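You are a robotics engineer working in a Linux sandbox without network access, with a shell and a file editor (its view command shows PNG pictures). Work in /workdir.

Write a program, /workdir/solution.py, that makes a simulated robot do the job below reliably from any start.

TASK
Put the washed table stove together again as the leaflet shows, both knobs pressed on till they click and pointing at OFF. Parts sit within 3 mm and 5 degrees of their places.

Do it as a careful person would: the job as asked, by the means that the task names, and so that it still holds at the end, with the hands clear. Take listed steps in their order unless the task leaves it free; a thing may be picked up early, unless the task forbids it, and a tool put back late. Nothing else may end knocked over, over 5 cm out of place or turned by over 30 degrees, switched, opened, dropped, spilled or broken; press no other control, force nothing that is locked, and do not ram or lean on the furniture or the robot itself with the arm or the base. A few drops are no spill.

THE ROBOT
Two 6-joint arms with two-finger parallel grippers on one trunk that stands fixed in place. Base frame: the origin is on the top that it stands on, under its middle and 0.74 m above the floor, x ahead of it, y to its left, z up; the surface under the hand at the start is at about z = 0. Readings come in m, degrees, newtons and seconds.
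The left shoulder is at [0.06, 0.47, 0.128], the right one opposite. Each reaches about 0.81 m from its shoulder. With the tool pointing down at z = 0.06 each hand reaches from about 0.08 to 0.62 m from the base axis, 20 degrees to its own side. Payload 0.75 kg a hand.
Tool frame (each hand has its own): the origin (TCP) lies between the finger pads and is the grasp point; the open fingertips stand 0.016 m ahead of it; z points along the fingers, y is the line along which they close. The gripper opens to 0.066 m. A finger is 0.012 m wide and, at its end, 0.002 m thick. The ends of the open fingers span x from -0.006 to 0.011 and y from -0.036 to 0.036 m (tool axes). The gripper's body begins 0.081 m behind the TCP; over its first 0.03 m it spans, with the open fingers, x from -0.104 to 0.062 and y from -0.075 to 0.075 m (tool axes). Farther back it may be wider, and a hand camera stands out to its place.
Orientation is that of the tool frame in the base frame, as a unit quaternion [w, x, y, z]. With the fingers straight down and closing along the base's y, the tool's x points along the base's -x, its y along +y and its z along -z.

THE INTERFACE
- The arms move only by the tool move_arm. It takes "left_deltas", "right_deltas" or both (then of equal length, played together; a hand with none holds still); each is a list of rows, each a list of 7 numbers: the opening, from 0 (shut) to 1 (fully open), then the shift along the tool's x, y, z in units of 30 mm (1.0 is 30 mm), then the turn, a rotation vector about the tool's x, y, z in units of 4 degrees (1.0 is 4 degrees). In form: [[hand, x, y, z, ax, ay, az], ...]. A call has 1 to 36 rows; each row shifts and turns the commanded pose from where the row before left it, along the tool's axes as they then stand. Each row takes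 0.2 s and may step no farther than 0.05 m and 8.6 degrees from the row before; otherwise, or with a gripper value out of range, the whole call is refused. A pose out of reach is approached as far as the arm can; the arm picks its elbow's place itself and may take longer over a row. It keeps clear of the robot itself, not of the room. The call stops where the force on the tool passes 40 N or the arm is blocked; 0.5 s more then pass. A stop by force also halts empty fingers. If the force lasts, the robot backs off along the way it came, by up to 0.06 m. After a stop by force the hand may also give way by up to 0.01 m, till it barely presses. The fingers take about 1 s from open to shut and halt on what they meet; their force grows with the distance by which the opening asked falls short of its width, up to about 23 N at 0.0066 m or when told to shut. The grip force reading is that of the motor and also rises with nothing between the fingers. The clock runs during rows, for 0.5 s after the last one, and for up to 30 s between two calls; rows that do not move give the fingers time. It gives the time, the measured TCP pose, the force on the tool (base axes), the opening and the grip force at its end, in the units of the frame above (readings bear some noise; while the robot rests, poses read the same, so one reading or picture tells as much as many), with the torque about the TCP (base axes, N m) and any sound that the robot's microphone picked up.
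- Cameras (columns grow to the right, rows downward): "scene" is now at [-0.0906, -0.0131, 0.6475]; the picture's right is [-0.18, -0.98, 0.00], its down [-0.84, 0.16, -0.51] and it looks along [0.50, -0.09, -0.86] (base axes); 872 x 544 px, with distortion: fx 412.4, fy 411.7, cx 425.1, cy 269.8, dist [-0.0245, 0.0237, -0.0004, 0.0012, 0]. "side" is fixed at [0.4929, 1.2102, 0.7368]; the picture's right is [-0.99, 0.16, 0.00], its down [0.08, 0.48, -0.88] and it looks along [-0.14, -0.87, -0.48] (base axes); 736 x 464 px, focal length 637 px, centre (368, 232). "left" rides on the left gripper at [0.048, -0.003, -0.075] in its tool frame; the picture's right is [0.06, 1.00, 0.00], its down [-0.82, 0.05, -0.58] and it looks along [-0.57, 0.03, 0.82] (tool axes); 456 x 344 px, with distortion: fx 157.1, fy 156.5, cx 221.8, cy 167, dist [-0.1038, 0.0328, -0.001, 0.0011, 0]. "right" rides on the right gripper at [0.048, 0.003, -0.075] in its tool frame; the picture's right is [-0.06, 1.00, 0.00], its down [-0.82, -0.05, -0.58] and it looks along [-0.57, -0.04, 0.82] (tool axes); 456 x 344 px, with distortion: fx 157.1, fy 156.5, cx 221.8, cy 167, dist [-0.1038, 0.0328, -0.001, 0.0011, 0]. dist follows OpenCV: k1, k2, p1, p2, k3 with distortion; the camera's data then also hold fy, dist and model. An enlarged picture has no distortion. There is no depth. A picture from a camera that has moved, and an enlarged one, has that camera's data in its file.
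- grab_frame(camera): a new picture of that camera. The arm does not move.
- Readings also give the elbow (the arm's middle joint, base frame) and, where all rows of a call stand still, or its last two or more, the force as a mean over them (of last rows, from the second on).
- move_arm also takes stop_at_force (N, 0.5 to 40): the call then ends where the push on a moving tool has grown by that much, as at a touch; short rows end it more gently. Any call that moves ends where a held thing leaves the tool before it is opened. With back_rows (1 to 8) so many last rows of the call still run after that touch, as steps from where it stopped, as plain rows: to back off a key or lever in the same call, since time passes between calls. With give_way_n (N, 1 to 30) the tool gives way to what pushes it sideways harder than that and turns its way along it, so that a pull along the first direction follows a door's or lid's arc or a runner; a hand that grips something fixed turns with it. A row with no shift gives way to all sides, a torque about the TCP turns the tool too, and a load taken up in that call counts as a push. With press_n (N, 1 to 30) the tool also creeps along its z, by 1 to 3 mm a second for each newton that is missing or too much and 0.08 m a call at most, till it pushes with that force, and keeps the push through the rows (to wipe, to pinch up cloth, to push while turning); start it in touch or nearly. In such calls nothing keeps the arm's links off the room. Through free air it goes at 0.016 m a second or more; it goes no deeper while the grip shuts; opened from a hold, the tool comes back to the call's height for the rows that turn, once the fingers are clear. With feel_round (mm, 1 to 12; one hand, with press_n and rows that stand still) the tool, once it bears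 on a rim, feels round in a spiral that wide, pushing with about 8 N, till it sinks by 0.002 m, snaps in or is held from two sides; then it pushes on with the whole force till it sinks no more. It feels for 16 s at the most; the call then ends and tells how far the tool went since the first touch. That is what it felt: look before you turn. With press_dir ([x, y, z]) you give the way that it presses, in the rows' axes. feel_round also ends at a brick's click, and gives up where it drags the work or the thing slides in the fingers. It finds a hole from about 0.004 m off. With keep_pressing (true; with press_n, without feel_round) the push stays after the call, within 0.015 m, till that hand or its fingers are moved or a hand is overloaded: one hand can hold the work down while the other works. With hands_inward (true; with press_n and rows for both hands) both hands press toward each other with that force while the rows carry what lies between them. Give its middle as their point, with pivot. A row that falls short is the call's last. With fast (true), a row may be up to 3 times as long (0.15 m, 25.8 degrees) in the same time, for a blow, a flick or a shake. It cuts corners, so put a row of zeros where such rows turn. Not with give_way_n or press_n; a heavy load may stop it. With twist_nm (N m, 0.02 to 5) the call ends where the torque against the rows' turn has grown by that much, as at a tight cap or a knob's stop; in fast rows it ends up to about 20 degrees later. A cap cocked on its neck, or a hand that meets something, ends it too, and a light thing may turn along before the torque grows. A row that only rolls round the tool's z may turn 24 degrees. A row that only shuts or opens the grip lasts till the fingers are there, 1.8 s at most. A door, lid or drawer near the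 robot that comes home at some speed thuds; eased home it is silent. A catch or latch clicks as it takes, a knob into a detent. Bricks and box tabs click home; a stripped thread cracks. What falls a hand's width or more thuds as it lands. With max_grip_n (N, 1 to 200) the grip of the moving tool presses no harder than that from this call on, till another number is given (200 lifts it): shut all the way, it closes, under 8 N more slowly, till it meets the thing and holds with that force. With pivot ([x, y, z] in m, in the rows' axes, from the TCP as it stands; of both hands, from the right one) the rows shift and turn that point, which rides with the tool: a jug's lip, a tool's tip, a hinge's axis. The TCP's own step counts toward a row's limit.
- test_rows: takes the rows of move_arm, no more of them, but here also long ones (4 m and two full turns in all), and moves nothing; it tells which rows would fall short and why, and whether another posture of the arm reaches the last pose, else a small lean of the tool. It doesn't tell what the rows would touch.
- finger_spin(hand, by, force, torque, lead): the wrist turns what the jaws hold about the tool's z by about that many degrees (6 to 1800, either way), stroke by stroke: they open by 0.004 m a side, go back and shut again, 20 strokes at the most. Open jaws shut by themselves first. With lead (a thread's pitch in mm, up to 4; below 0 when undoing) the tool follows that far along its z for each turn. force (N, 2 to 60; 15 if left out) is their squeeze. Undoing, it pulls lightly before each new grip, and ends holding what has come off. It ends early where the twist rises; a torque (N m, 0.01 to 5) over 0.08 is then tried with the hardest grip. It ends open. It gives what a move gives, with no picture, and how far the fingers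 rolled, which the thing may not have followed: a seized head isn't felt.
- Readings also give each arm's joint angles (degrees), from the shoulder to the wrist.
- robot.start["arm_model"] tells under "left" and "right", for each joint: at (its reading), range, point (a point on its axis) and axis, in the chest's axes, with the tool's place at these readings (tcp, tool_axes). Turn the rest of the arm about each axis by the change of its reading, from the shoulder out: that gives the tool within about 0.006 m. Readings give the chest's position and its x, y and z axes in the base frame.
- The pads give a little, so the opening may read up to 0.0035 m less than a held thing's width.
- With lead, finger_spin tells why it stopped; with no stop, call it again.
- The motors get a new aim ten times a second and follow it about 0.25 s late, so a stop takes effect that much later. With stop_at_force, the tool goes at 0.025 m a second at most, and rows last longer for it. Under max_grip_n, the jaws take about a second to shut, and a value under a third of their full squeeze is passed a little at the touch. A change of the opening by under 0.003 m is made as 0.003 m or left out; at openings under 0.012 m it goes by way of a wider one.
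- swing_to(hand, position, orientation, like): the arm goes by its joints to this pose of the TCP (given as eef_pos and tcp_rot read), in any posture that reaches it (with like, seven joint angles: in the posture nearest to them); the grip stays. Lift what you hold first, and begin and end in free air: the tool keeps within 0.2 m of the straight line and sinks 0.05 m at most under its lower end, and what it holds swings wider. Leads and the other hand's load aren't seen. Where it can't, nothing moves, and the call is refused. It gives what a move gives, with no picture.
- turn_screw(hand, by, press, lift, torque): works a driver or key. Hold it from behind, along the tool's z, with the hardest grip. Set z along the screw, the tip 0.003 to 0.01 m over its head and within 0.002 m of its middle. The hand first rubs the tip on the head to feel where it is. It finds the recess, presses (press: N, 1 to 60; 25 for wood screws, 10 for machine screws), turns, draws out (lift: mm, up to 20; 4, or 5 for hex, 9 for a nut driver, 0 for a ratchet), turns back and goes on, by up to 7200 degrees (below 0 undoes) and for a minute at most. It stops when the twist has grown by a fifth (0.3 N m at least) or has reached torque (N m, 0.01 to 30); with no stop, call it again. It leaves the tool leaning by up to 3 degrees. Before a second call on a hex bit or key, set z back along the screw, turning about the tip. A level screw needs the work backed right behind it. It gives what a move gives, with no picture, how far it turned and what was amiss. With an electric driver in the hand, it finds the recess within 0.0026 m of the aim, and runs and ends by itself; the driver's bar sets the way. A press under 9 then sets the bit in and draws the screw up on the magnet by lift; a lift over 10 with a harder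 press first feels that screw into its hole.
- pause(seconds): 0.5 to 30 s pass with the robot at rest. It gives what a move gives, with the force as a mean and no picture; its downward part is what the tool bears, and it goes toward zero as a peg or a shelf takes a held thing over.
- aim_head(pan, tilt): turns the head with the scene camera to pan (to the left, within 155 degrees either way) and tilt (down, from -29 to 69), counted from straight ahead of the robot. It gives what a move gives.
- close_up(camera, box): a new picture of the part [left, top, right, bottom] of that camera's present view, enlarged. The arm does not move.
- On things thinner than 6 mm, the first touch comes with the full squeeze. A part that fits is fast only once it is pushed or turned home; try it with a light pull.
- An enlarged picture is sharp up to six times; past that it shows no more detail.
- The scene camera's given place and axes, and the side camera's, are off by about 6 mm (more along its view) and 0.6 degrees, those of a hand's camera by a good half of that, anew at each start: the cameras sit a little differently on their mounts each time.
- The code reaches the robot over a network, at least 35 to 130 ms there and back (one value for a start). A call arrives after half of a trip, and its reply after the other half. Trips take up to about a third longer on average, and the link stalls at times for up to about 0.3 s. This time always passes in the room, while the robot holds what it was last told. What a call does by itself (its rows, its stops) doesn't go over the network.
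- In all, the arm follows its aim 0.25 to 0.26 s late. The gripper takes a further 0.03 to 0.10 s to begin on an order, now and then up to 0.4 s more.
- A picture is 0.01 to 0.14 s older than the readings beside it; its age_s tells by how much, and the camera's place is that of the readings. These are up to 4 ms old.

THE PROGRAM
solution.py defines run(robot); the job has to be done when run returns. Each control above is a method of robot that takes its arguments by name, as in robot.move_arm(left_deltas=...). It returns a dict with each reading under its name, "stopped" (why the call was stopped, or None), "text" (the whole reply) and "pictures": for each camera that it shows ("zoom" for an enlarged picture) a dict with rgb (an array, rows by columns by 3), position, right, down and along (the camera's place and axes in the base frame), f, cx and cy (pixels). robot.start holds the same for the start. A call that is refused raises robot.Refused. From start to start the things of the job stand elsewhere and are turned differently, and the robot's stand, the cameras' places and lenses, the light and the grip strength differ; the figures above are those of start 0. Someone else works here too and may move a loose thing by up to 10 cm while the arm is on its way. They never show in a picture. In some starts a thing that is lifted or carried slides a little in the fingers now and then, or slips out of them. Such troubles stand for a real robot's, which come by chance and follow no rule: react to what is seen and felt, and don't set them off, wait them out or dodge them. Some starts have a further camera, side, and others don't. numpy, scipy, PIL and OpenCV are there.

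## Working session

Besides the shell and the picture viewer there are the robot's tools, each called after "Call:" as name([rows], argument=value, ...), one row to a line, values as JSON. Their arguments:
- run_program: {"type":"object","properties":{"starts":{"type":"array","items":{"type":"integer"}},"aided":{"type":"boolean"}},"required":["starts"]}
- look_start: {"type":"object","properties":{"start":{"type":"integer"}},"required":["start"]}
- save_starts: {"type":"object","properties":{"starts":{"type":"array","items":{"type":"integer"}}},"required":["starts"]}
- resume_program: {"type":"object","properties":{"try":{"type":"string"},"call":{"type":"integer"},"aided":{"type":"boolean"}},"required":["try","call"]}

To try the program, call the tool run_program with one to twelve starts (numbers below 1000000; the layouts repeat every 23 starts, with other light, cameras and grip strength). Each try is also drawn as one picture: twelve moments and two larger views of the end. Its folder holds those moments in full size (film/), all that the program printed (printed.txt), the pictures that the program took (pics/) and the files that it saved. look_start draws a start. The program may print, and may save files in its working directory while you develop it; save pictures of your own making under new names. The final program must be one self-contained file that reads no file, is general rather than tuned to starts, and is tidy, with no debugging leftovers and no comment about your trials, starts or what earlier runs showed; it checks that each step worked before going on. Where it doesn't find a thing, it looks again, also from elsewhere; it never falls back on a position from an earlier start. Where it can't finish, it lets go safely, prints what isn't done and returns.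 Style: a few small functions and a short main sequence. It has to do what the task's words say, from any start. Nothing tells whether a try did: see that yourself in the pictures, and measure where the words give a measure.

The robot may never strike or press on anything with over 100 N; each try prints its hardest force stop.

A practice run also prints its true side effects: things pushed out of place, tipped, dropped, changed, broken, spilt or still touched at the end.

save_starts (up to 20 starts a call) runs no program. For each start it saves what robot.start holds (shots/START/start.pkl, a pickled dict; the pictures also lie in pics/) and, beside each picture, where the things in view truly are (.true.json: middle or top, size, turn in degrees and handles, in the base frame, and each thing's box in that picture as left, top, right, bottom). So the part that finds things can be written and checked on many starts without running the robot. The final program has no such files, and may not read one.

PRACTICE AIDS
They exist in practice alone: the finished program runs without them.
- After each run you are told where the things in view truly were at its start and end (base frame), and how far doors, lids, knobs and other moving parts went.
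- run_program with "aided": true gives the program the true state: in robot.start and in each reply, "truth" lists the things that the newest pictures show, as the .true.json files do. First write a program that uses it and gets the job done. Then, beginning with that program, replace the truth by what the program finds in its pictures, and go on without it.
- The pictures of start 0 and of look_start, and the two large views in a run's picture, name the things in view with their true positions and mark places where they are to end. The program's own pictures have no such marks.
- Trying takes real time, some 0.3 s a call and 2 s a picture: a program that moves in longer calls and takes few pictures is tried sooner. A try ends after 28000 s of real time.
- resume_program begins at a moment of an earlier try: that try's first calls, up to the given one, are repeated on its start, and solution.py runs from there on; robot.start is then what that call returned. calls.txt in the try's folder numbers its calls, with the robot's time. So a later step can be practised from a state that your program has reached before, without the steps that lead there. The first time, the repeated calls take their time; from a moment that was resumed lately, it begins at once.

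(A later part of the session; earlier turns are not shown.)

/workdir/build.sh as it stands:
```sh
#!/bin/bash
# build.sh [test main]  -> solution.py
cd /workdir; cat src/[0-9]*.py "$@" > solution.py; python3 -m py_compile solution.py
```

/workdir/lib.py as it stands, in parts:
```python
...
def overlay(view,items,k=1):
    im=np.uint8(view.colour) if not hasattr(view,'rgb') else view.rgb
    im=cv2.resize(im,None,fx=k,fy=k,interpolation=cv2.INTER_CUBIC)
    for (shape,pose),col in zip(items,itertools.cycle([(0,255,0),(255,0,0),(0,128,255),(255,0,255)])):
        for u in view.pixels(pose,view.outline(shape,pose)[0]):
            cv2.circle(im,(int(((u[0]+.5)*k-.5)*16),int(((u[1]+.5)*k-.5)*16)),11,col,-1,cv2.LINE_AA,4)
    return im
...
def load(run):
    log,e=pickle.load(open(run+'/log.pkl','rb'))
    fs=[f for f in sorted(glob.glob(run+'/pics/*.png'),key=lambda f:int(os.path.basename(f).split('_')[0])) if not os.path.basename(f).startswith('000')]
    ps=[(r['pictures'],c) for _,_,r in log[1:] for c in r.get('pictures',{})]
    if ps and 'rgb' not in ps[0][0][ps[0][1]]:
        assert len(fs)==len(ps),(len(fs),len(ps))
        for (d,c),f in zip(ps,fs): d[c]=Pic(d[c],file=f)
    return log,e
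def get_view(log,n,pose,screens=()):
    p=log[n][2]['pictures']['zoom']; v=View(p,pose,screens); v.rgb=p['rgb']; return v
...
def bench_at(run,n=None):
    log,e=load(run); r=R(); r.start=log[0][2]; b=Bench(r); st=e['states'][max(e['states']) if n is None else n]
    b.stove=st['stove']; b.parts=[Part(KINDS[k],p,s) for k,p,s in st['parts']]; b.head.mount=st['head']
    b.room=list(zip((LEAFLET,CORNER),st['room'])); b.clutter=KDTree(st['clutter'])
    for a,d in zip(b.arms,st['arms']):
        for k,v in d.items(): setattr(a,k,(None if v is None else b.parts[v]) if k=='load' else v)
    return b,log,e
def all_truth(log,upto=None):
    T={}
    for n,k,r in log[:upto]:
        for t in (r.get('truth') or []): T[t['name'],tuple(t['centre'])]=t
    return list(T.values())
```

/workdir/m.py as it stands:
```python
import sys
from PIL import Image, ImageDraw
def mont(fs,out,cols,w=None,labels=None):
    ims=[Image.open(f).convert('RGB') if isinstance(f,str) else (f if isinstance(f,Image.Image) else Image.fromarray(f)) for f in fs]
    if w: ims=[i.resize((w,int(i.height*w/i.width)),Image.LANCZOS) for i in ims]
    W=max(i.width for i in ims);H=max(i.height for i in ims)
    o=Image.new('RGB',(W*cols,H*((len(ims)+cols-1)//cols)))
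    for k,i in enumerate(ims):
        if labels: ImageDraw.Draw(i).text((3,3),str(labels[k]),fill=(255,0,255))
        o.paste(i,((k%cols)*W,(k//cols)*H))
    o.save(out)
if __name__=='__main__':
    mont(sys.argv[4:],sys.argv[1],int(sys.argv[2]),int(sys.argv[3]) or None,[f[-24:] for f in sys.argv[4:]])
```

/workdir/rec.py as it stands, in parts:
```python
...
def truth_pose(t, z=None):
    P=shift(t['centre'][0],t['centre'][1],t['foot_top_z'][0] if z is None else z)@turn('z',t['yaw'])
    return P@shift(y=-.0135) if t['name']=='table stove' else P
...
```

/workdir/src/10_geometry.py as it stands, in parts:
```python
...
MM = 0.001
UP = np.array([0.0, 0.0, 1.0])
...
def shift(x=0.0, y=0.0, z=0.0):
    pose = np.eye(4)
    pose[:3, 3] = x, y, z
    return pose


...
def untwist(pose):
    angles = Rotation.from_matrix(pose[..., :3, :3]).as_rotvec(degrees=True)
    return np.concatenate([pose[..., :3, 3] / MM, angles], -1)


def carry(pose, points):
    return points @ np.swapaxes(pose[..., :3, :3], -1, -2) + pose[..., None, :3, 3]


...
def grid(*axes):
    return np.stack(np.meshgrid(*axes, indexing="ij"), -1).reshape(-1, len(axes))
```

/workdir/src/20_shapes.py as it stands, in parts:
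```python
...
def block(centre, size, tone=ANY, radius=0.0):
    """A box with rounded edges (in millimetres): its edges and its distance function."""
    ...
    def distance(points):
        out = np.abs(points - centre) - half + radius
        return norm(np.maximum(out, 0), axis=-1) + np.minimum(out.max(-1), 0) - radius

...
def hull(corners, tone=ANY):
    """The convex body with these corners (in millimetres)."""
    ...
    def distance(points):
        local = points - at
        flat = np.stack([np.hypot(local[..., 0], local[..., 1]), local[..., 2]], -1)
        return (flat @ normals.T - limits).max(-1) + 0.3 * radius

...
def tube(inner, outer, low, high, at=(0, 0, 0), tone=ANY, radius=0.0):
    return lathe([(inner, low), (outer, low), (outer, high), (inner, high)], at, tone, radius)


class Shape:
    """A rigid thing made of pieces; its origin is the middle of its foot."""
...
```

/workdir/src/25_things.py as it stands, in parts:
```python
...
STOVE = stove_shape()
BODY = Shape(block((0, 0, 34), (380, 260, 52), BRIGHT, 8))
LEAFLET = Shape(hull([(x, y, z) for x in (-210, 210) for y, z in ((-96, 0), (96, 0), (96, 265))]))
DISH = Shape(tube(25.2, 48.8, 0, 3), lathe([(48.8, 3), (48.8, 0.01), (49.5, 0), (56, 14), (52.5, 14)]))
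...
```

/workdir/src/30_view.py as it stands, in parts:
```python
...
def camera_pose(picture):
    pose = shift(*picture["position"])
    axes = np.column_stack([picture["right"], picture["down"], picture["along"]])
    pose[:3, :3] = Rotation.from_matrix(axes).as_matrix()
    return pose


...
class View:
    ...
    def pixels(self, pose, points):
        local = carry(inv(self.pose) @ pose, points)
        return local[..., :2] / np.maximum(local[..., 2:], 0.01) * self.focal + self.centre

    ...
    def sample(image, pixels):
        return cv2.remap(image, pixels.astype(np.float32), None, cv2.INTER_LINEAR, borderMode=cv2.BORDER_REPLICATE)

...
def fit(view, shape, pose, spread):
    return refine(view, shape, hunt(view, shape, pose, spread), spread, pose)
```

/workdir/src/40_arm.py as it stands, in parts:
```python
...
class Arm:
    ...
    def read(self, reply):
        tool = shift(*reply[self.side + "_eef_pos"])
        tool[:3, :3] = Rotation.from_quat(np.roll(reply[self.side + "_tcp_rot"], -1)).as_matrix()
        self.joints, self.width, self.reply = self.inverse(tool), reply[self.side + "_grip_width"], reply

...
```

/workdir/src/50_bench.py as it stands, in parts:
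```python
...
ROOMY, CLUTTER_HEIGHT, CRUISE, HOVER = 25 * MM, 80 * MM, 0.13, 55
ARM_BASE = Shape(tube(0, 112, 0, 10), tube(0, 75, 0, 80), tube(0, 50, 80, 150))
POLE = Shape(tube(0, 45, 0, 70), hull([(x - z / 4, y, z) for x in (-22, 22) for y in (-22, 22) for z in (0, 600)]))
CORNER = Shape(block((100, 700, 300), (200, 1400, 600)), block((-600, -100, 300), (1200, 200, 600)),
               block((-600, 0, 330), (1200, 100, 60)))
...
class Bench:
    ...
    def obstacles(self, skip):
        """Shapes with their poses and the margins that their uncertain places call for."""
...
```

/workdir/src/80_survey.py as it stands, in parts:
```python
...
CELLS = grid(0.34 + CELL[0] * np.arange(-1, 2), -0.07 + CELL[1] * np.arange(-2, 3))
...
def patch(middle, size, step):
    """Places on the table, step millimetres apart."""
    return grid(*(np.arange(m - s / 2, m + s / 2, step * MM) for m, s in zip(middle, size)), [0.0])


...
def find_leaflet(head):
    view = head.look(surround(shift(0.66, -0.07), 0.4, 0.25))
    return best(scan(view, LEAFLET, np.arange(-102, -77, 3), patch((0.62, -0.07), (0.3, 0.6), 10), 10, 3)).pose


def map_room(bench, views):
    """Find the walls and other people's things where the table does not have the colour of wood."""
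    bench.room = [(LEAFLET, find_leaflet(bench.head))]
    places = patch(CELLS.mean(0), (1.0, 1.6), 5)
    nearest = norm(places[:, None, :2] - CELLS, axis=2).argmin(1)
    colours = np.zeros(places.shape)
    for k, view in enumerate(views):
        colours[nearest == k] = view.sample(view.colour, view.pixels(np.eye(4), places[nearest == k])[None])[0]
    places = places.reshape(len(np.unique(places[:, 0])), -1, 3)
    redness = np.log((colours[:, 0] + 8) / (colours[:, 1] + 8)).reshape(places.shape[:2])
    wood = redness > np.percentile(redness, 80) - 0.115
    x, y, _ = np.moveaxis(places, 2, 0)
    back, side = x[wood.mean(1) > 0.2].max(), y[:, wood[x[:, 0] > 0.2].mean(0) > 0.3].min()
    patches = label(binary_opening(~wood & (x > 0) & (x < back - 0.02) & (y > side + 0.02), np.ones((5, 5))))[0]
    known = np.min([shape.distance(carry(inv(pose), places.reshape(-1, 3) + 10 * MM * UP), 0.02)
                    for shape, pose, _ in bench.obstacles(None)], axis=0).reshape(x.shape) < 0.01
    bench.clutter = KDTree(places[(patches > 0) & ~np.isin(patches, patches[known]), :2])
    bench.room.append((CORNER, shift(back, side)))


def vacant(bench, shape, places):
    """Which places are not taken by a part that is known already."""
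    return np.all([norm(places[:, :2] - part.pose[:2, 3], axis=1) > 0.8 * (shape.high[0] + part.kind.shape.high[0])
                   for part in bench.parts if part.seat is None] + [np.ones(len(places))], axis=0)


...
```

View /workdir/v/a.png

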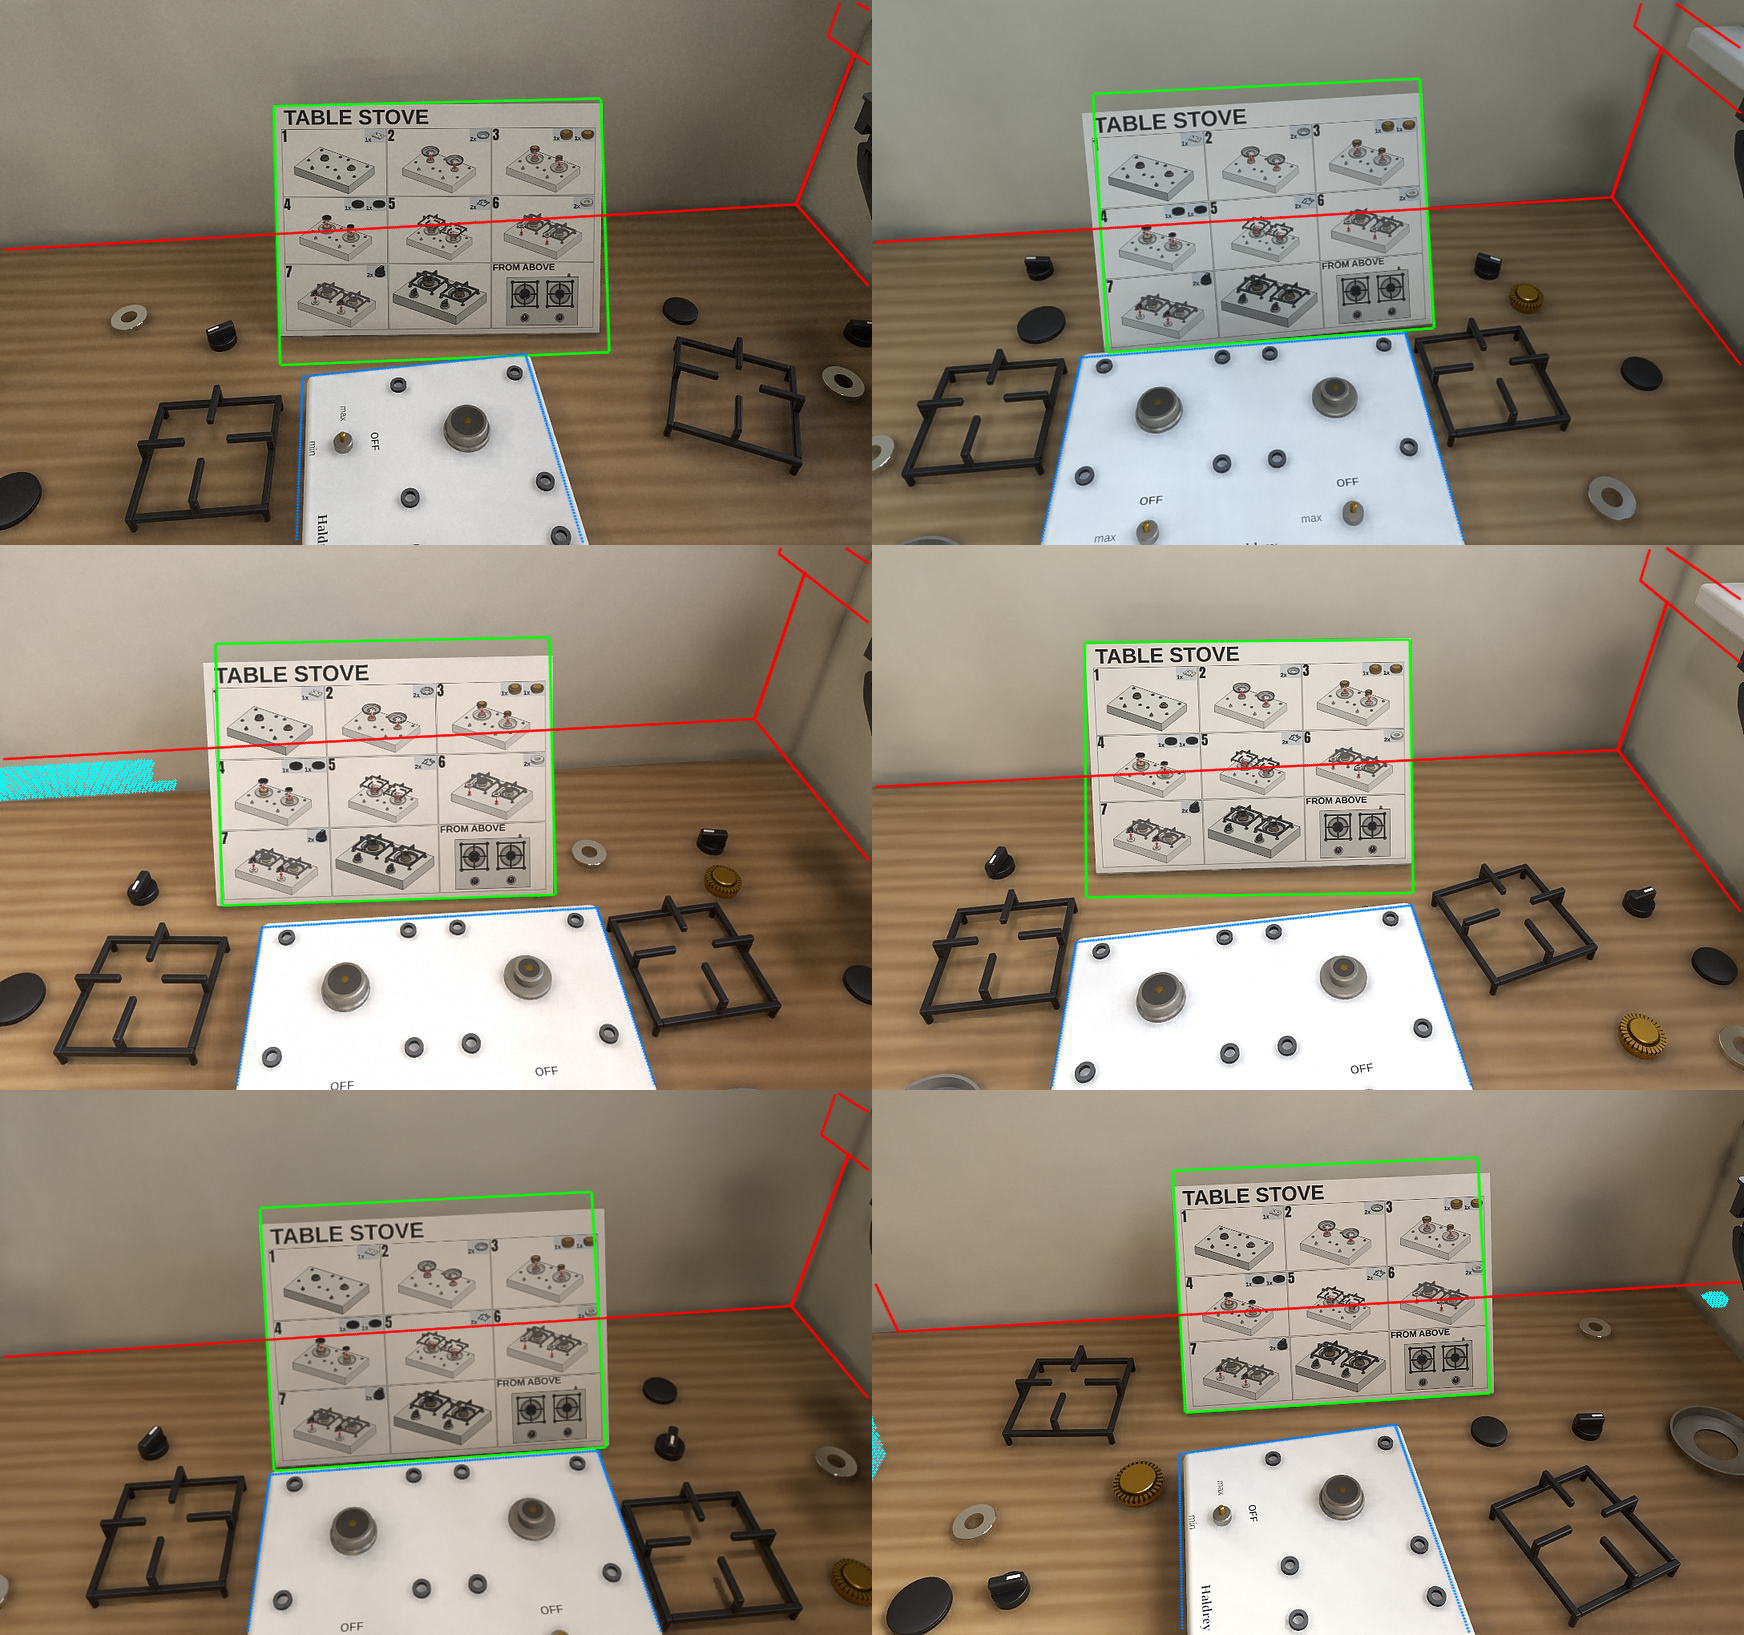

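```bash
cd /workdir; sed -i 's/BODY = Shape(block((0, 0, 34)/BODY = Shape(block((0, 5, 33.5)/; s/((-96, 0), (96, 0), (96, 265))/((-96, 0), (96, 0), (38, 265))/' src/25_things.py; cat > a30.py <<'E'
exec(open('lib.py').read())
ims=[]
for run in sys.argv[1:]:
    b,log,e=bench_at(run,min(load(run)[1]['states'])); n=min(e['states']); T=all_truth(log,n+1); N={t['name']:t for t in T}
    V=[get_view(log,k,camera_pose(log[k][2]['pictures']['zoom'])@b.head.mount) for k in range(24,54,2)]
    places = patch(CELLS.mean(0), (1.1, 1.6), 5); nearest = norm(places[:, None, :2] - CELLS, axis=2).argmin(1); colours = np.zeros(places.shape)
    for k, view in enumerate(V): colours[nearest == k] = view.sample(view.colour, view.pixels(np.eye(4), places[nearest == k])[None])[0]
    C=colours.reshape(len(np.unique(places[:,0])),-1,3)[::-1,::-1]
    red=np.log((C[...,0]+8)/(C[...,1]+8)); yel=np.log((C[...,0]+8)/(C[...,2]+8))
    ims+=[np.uint8(C),np.uint8(np.clip(red*500+40,0,255)),np.uint8(np.clip(yel*220+30,0,255))]
    class H:
        def look(s,*a): return get_view(log,n,camera_pose(log[n][2]['pictures']['zoom'])@b.head.mount)
    if 'leaflet' in N: print(untwist(inv(truth_pose(N['leaflet'],0))@find_leaflet(H())))
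mont(ims,'v/a.png',3,480)
E
python3 a30.py runs/014_start2[3-8]
```

```text
[-2.4 15.0  0.0 -0.0  0.0  0.5]
[ 2.0 15.4 -0.0  0.0 -0.0 -0.0]
[-1.8 16.3  0.0 -0.0  0.0  0.3]
```

View /workdir/v/a.png

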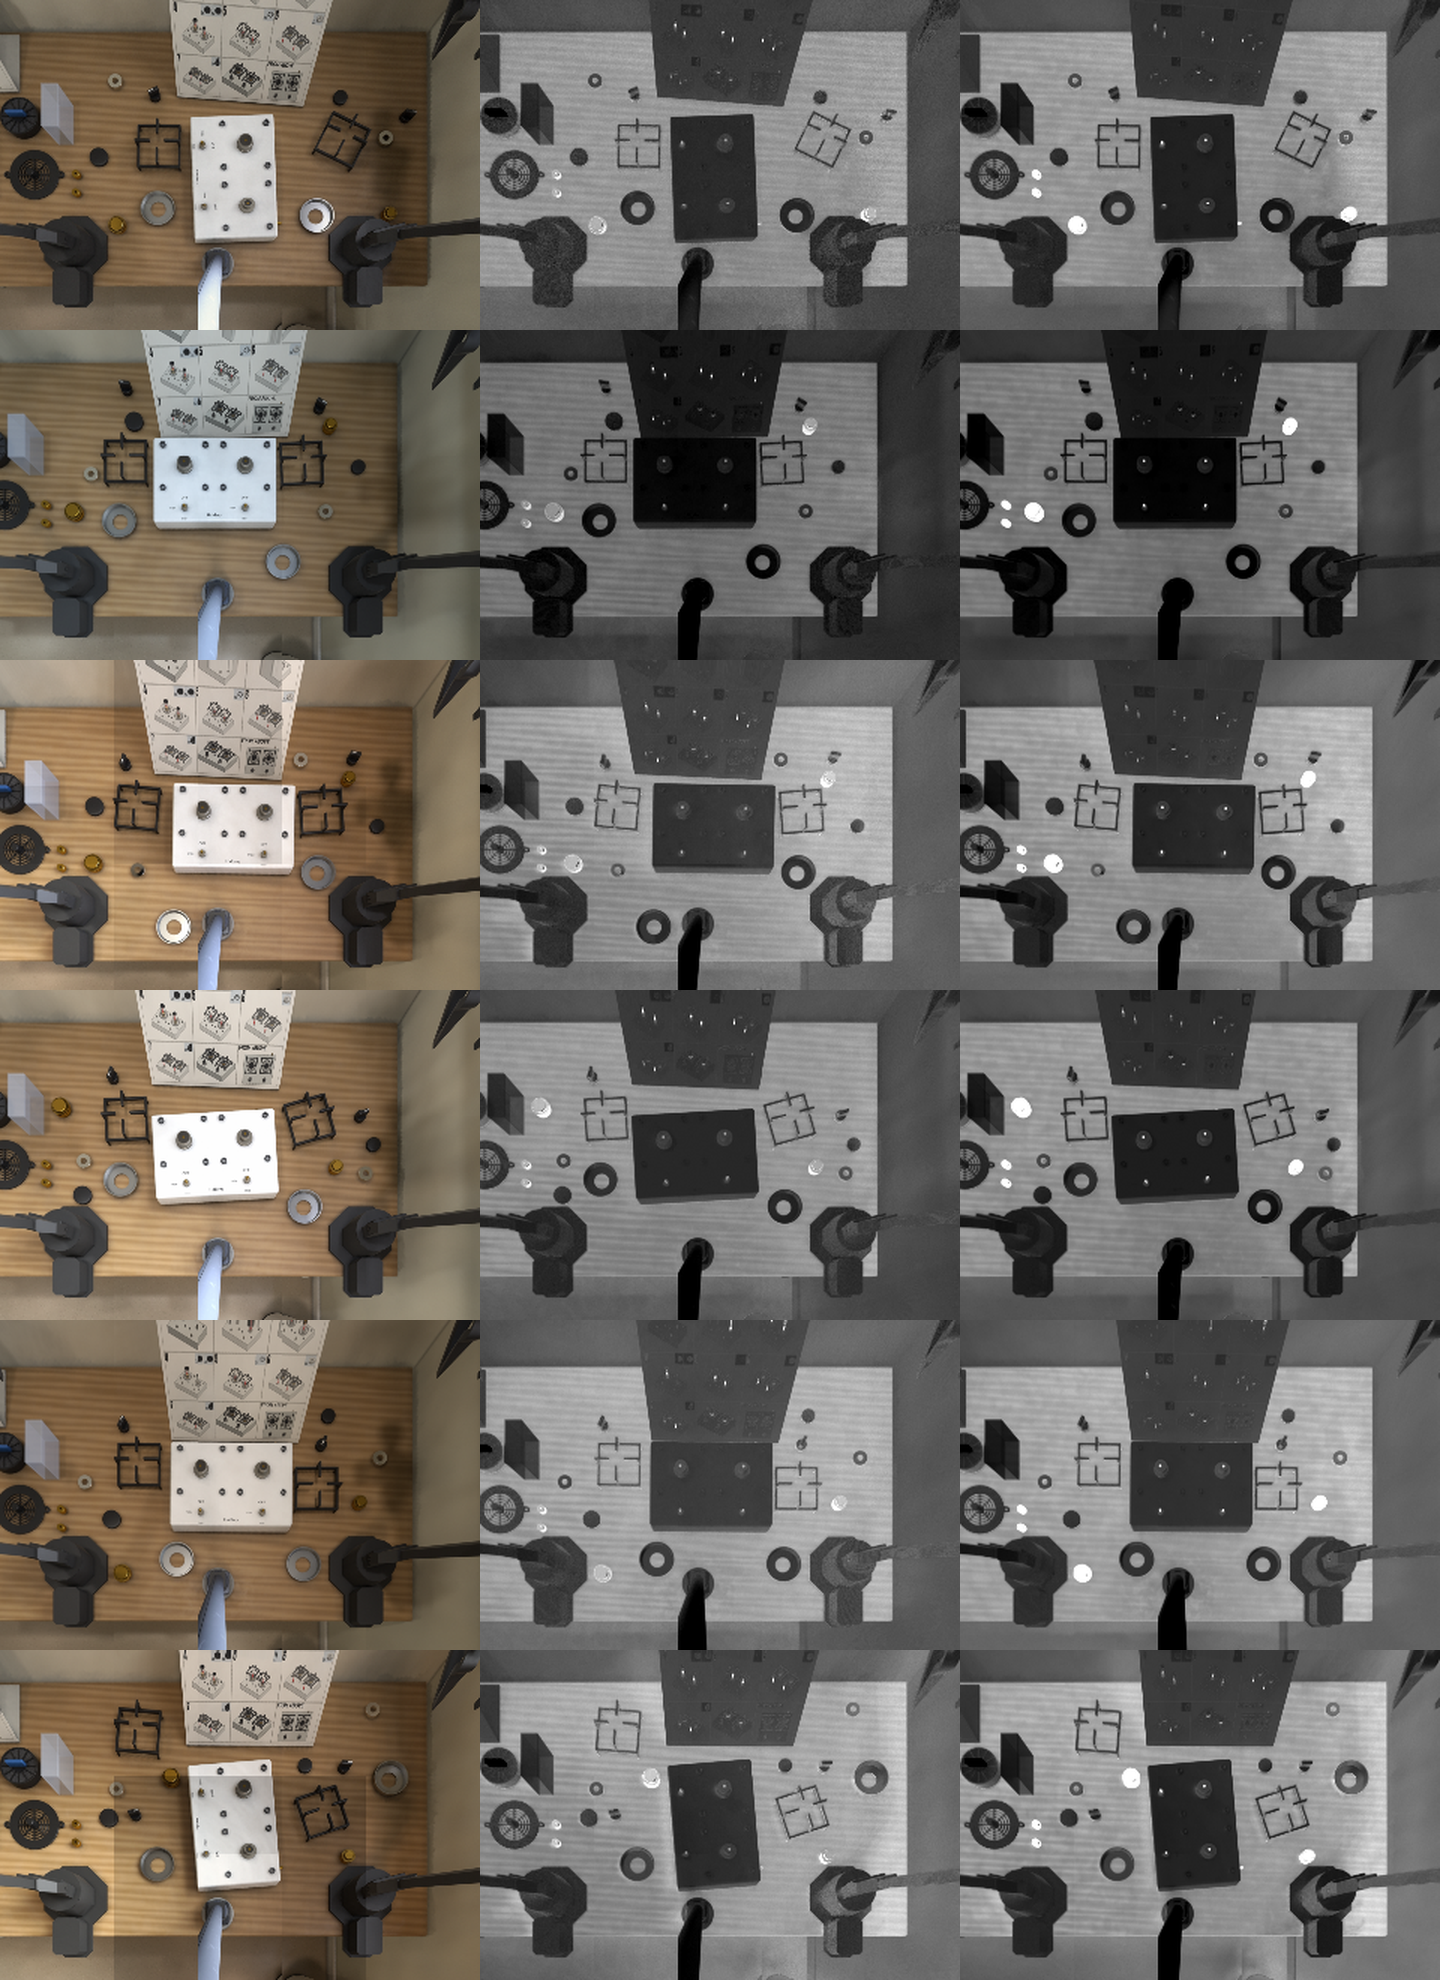

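```bash
cd /workdir; python3 - <<'E'
s=open('src/80_survey.py').read()
a=s.index('def map_room'); b=s.index('def vacant')
s=s[:a]+'''def map_room(bench, views):
    """Find the walls where the colour of wood ends, and other people's things where it is broken."""
    xs, ys = np.arange(0, 0.9, 0.005), np.arange(0.73, -0.87, -0.005)
    places = grid(xs, ys, [0.0])
    nearest, colours = norm(places[:, None, :2] - CELLS, axis=2).argmin(1), np.zeros(places.shape)
    for k, view in enumerate(views):
        colours[nearest == k] = view.sample(view.colour, view.pixels(np.eye(4), places[nearest == k])[None])[0]
    warmth = np.log((colours[:, 0] + 8) / (colours[:, 2] + 8)).reshape(len(xs), len(ys))
    i = np.argmax(np.percentile(warmth[:-3] - warmth[3:], 60, axis=1) * (xs[:-3] > 0.5))
    j = np.argmax(np.percentile(warmth[:i, :-3] - warmth[:i, 3:], 60, axis=0) * (ys[:-3] < -0.4))
    bench.room = [(LEAFLET, find_leaflet(bench.head)), (CORNER, shift(xs[i], ys[j]))]
    other = np.zeros(warmth.shape, bool)
    other[:i, :j] = np.abs(warmth[:i, :j] - np.percentile(warmth[:i, :j], 70)) > 0.27
    patches = label(binary_opening(other, np.ones((4, 4))))[0].ravel()
    known = np.min([shape.distance(carry(inv(pose), places + 10 * MM * UP), 0.02)
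                    for shape, pose, _ in bench.obstacles(None)], axis=0) < 0.01
    bench.clutter = KDTree(places[(patches > 0) & ~np.isin(patches, patches[known]), :2])


'''+s[b:]
open('src/80_survey.py','w').write(s)
s=open('src/50_bench.py').read()
s=s.replace("tube(0, 50, 80, 150))","tube(0, 50, 80, 150), block((-125, 0, 30), (130, 92, 60)))")
open('src/50_bench.py','w').write(s)
E
cat > a30.py <<'E'
exec(open('lib.py').read())
ims=[]
for run in sys.argv[1:]:
    b,log,e=bench_at(run,min(load(run)[1]['states'])); n=min(e['states']); T=all_truth(log,n+1); N={t['name']:t for t in T}
    V=[get_view(log,k,camera_pose(log[k][2]['pictures']['zoom'])@b.head.mount) for k in range(24,54,2)]
    v=get_view(log,n,camera_pose(log[n][2]['pictures']['zoom'])@b.head.mount)
    b.head.look=lambda *a:v
    if 'leaflet' in N and os.environ.get('L'):
        for yt in (50,55,60,65,70):
            S=Shape(hull([(x, y, z) for x in (-210, 210) for y, z in ((-96, 0), (96, 0), (yt, 265))])); m=fit(v,S,truth_pose(N['leaflet'],0),(3,3,0,0,0,.5)); print(yt,f'{m.share:.2f}',untwist(inv(truth_pose(N['leaflet'],0))@m.pose))
    map_room(b,V); print(run,(b.room[1][1][:2,3]-N['lamp lens']['centre'][:2])*1000,untwist(inv(truth_pose(N['leaflet'],0))@b.room[0][1]) if 'leaflet' in N else '')
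    im=overlay(V[11],[(ARM_BASE,shift(.06,.47))])
    for u in V[11].pixels(np.eye(4),np.pad(b.clutter.data,((0,0),(0,1)))): cv2.circle(im,(int(u[0]),int(u[1])),1,(0,255,255),-1)
    ims+=[im,overlay(v,b.room)]
    print(np.unique(np.round(b.clutter.data/.1).astype(int),axis=0).tolist())
mont(ims,'v/a.png',4,450)
E
L=1 python3 a30.py runs/014_start2[3-8]
```

```text
runs/014_start23 [  306.0 -1190.0] 
[[2, 5], [2, 6], [2, 7], [3, 5], [3, 6], [3, 7], [4, 5], [4, 6], [4, 7], [5, 5], [5, 6], [5, 7], [6, 2], [6, 5], [6, 6], [6, 7]]
50 0.81 [-1.6  3.1  0.0 -0.0 -0.0  0.3]
55 0.81 [-1.3 -1.7  0.0 -0.0 -0.0  0.4]
60 0.74 [-1.2 -6.5 -0.0  0.0  0.0  0.5]
65 0.69 [ -1.1 -11.4  -0.0   0.0   0.0   0.4]
70 0.49 [ 0.8  0.6 -0.0 -0.0 -0.0 -0.9]
runs/014_start24 [  301.0 -1195.0] [-2.4 15.0  0.0 -0.0  0.0  0.5]
[[2, 6], [2, 7], [3, 6], [3, 7], [4, 6], [4, 7], [5, 6], [5, 7], [6, -4], [6, -3], [6, 6], [6, 7]]
runs/014_start25 [  301.0 -1195.0] 
[[2, 5], [2, 6], [2, 7], [3, 5], [3, 6], [3, 7], [4, 5], [4, 6], [4, 7], [5, 5], [5, 6], [5, 7], [6, 6]]
50 0.93 [ 0.3  3.2  0.0  0.0  0.0 -0.1]
55 0.74 [ 0.2 -2.1  0.0 -0.0  0.0 -0.2]
60 0.98 [ 0.2 -6.7 -0.0  0.0 -0.0 -0.2]
65 0.69 [ 0.2 -7.1 -0.0  0.0  0.0 -0.2]
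70 0.58 [ -0.6 -16.3  -0.0   0.0  -0.0  -0.5]
runs/014_start26 [  301.0 -1190.0] [ 2.0 15.4 -0.0  0.0 -0.0 -0.0]
[[2, 6], [2, 7], [3, 6], [3, 7], [4, 6], [4, 7], [5, 6], [5, 7], [6, 6], [6, 7]]
50 0.75 [-0.5  3.3  0.0 -0.0 -0.0 -0.3]
55 0.99 [ 0.3 -0.3  0.0  0.0  0.0  0.3]
60 0.71 [ 0.1 -5.1 -0.0  0.0  0.0  0.1]
65 0.67 [  0.3 -10.1  -0.0   0.0   0.0   0.2]
70 0.48 [-1.4  0.0 -0.0  0.0 -0.0  0.6]
runs/014_start27 [  301.0 -1195.0] [-1.8 16.3  0.0 -0.0  0.0  0.3]
[[2, 5], [2, 6], [2, 7], [3, 5], [3, 6], [3, 7], [4, 5], [4, 6], [4, 7], [5, 5], [5, 6], [5, 7], [6, 6]]
runs/014_start28 [  306.0 -1195.0] 
[[2, 5], [2, 6], [2, 7], [3, 5], [3, 6], [3, 7], [4, 5], [4, 6], [4, 7], [5, -4], [5, 5], [5, 6], [5, 7], [6, 5], [6, 6], [6, 7]]
```

```bash
cd /workdir; sed -i 's/(38, 265))/(55, 265))/' src/25_things.py; ./build.sh rec.py trace.py
```

```text
(no output)
```

Call:
run_program(starts=[29,30,31,32], aided=true)

```text
start 29: the program ran to its end; ended at 1646 s after 1066 calls; force stops 0; side effects: none; picture: runs/015_start29/film.png
truly, at the start (base frame, m): table stove middle [0.217, -0.207, 0.04], turned -179.0 degrees; drip dish middle [0.326, 0.011, 0.007], turned 3.0 degrees; large burner crown middle [0.149, 0.188, 0.011], turned 165.0 degrees; large flame cap middle [0.626, 0.283, 0.005], turned 97.0 degrees; pan stand middle [0.604, 0.136, 0.025], turned -19.0 degrees; knob bezel middle [0.376, 0.161, 0.004], turned 40.0 degrees; drip dish middle [0.231, -0.466, 0.007], turned -161.0 degrees; small burner crown middle [0.284, -0.637, 0.011], turned 168.0 degrees; small flame cap middle [0.61, -0.573, 0.005], turned -72.0 degrees; pan stand middle [0.408, -0.501, 0.025], turned -72.0 degrees; knob bezel middle [0.439, -0.705,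 0.004], turned 56.0 degrees; stove knob middle [0.29, 0.21, 0.014], turned -98.0 degrees; stove knob middle [0.51, -0.372, 0.014], turned 81.0 degrees; lamp lens middle [0.469, 0.405, 0.038], turned -90.0 degrees; carbon cartridge middle [0.484, 0.545, 0.02], turned -90.0 degrees; fan guard middle [0.304, 0.51, 0.011], turned -90.0 degrees
truly, at the end (base frame, m): table stove middle [0.216, -0.208, 0.04], turned -178.0 degrees; drip dish middle [0.124, -0.239, 0.067], turned -52.0 degrees; large burner crown middle [0.311, -0.234, 0.081], turned 122.0 degrees; large flame cap middle [0.311, -0.235, 0.092], turned 24.0 degrees; pan stand middle [0.311, -0.234, 0.085], turned -88.0 degrees; knob bezel middle [0.12, -0.113, 0.064], turned 11.0 degrees; drip dish middle [0.311, -0.235, 0.067], turned -99.0 degrees; small burner crown middle [0.125, -0.239, 0.081], turned -100.0 degrees; small flame cap middle [0.125, -0.239, 0.092], turned 19.0 degrees; pan stand middle [0.125, -0.239, 0.085], turned 1.0 degrees; knob bezel middle [0.307, -0.106, 0.064], turned 59.0 degrees; stove knob middle [0.202, -0.001, 0.014], turned 165.0 degrees; stove knob middle [0.307, -0.107, 0.083], turned -178.0 degrees; thumb nut middle [0.299, 0.365, 0.009], turned -90.0 degrees; lamp lens middle [0.469, 0.405, 0.038], turned -90.0 degrees; thumb nut middle [0.239, 0.365, 0.009], turned -90.0 degrees

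start 30: the program ran to its end; ended at 570 s after 382 calls; force stops 0; side effects: none; picture: runs/015_start30/film.png
truly, at the start (base frame, m): table stove middle [0.308, -0.09, 0.04], turned -90.0 degrees; drip dish middle [0.202, 0.2, 0.007], turned 177.0 degrees; large burner crown middle [0.052, 0.222, 0.011], turned 53.0 degrees; large flame cap middle [0.211, 0.373, 0.005], turned -30.0 degrees; pan stand middle [0.358, 0.22, 0.025], turned -96.0 degrees; knob bezel middle [0.377, 0.365, 0.004], turned 97.0 degrees; drip dish middle [0.046, -0.303, 0.007], turned -172.0 degrees; small burner crown middle [0.281, -0.334, 0.011], turned -99.0 degrees; small flame cap middle [0.311, -0.544, 0.005], turned 166.0 degrees; pan stand middle [0.398, -0.375, 0.025], turned -90.0 degrees; knob bezel middle [0.534, -0.505, 0.004], turned 99.0 degrees; stove knob middle [0.637, 0.232, 0.014], turned 91.0 degrees; stove knob middle [0.55, -0.604, 0.014], turned 29.0 degrees; lamp lens middle [0.419, 0.505, 0.038], turned -90.0 degrees; thumb nut middle [0.249, 0.465, 0.009], turned -90.0 degrees; carbon cartridge middle [0.434, 0.645, 0.02], turned -90.0 degrees
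truly, at the end (base frame, m): table stove middle [0.308, -0.09, 0.04], turned -90.0 degrees; drip dish middle [0.336, 0.003, 0.067], turned 180.0 degrees; large burner crown middle [0.336, 0.003, 0.081], turned 83.0 degrees; large flame cap middle [0.336, 0.003, 0.092], turned -45.0 degrees; pan stand middle [0.337, 0.003, 0.085], turned -180.0 degrees; knob bezel middle [0.377, 0.365, 0.004], turned 97.0 degrees; drip dish middle [0.337, -0.182, 0.067], turned 114.0 degrees; small burner crown middle [0.337, -0.183, 0.081], turned -98.0 degrees; small flame cap middle [0.337, -0.184, 0.092], turned -134.0 degrees; pan stand middle [0.338, -0.183, 0.085], turned 0.0 degrees; knob bezel middle [0.585, -0.491, 0.004], turned 101.0 degrees; stove knob middle [0.637, 0.232, 0.014], turned 91.0 degrees; stove knob middle [0.55, -0.604, 0.014], turned 29.0 degrees; lamp lens middle [0.419, 0.505, 0.038], turned -90.0 degrees; thumb nut middle [0.249, 0.465, 0.009], turned -90.0 degrees; fan guard middle [0.254, 0.61, 0.011], turned -90.0 degrees

start 31: the program ran to its end; ended at 1246 s after 840 calls; force stops 0; side effects: none; picture: runs/015_start31/film.png
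truly, at the start (base frame, m): table stove middle [0.314, -0.03, 0.04], turned 94.0 degrees; drip dish middle [0.232, 0.243, 0.007], turned -94.0 degrees; large burner crown middle [0.199, 0.363, 0.011], turned 43.0 degrees; large flame cap middle [0.371, 0.333, 0.005], turned 177.0 degrees; pan stand middle [0.516, 0.274, 0.025], turned 96.0 degrees; knob bezel middle [0.378, 0.459, 0.004], turned 105.0 degrees; drip dish middle [0.212, -0.367, 0.007], turned 123.0 degrees; small burner crown middle [0.231, -0.534, 0.011], turned -78.0 degrees; small flame cap middle [0.534, -0.434, 0.005], turned -48.0 degrees; pan stand middle [0.384, -0.33, 0.025], turned -90.0 degrees; knob bezel middle [0.409, -0.469, 0.004], turned 146.0 degrees; stove knob middle [0.501, 0.486, 0.014], turned -123.0 degrees; stove knob middle [0.431, -0.552, 0.014], turned -68.0 degrees; lamp lens middle [0.419, 0.555, 0.038], turned -90.0 degrees; thumb nut middle [0.249, 0.515, 0.009], turned -90.0 degrees; thumb nut middle [0.189, 0.515, 0.009], turned -90.0 degrees
truly, at the end (base frame, m): table stove middle [0.314, -0.03, 0.04], turned 94.0 degrees; drip dish middle [0.291, -0.126, 0.067], turned -165.0 degrees; large burner crown middle [0.292, -0.126, 0.081], turned -134.0 degrees; large flame cap middle [0.292, -0.127, 0.092], turned 150.0 degrees; pan stand middle [0.28, 0.06, 0.085], turned 4.0 degrees; knob bezel middle [0.407, 0.069, 0.064], turned 79.0 degrees; drip dish middle [0.279, 0.062, 0.067], turned 53.0 degrees; small burner crown middle [0.28, 0.061, 0.081], turned 174.0 degrees; small flame cap middle [0.28, 0.062, 0.092], turned 16.0 degrees; pan stand middle [0.291, -0.124, 0.085], turned 4.0 degrees; knob bezel middle [0.42, -0.117, 0.064], turned -180.0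 degrees; stove knob middle [0.407, 0.069, 0.083], turned 94.0 degrees; stove knob middle [0.419, -0.117, 0.083], turned 94.0 degrees; lamp lens middle [0.419, 0.555, 0.038], turned -90.0 degrees; thumb nut middle [0.249, 0.515, 0.009], turned -90.0 degrees; thumb nut middle [0.189, 0.515, 0.009], turned -90.0 degrees

start 32: the program ran to its end; ended at 828 s after 520 calls; force stops 0; side effects: none; picture: runs/015_start32/film.png
truly, at the start (base frame, m): table stove middle [0.308, -0.04, 0.04], turned -90.0 degrees; drip dish middle [0.215, 0.282, 0.007], turned -125.0 degrees; large burner crown middle [0.043, 0.247, 0.011], turned 107.0 degrees; large flame cap middle [0.479, 0.45, 0.005], turned 66.0 degrees; pan stand middle [0.403, 0.257, 0.025], turned 77.0 degrees; knob bezel middle [0.064, 0.336, 0.004], turned -152.0 degrees; drip dish middle [0.04, -0.281, 0.007], turned 33.0 degrees; small burner crown middle [0.255, -0.386, 0.011], turned 131.0 degrees; small flame cap middle [0.558, -0.415, 0.005], turned 93.0 degrees; pan stand middle [0.383, -0.348, 0.025], turned -93.0 degrees; knob bezel middle [0.443, -0.506, 0.004], turned -8.0 degrees; stove knob middle [0.611, 0.253, 0.014], turned -49.0 degrees; stove knob middle [0.35, -0.573, 0.014], turned 3.0 degrees; lamp lens middle [0.419, 0.555, 0.038], turned -90.0 degrees; thumb nut middle [0.249, 0.515, 0.009], turned -90.0 degrees; thumb nut middle [0.189, 0.515, 0.009], turned -90.0 degrees
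truly, at the end (base frame, m): table stove middle [0.308, -0.04, 0.04], turned -90.0 degrees; drip dish middle [0.337, 0.052, 0.067], turned -64.0 degrees; large burner crown middle [0.337, 0.053, 0.081], turned 137.0 degrees; large flame cap middle [0.336, 0.053, 0.092], turned 6.0 degrees; pan stand middle [0.337, 0.052, 0.085], turned 0.0 degrees; knob bezel middle [0.209, 0.053, 0.064], turned -137.0 degrees; drip dish middle [0.338, -0.134, 0.067], turned 90.0 degrees; small burner crown middle [0.337, -0.133, 0.081], turned 160.0 degrees; small flame cap middle [0.337, -0.134, 0.092], turned -116.0 degrees; pan stand middle [0.337, -0.132, 0.085], turned 0.0 degrees; knob bezel middle [0.209, -0.134, 0.064], turned 21.0 degrees; stove knob middle [0.209, 0.053, 0.083], turned -90.0 degrees; stove knob middle [0.209, -0.133, 0.083], turned -90.0 degrees; lamp lens middle [0.419, 0.555, 0.038], turned -90.0 degrees; thumb nut middle [0.249, 0.515, 0.009], turned -90.0 degrees; thumb nut middle [0.189, 0.515, 0.009], turned -90.0 degrees
```

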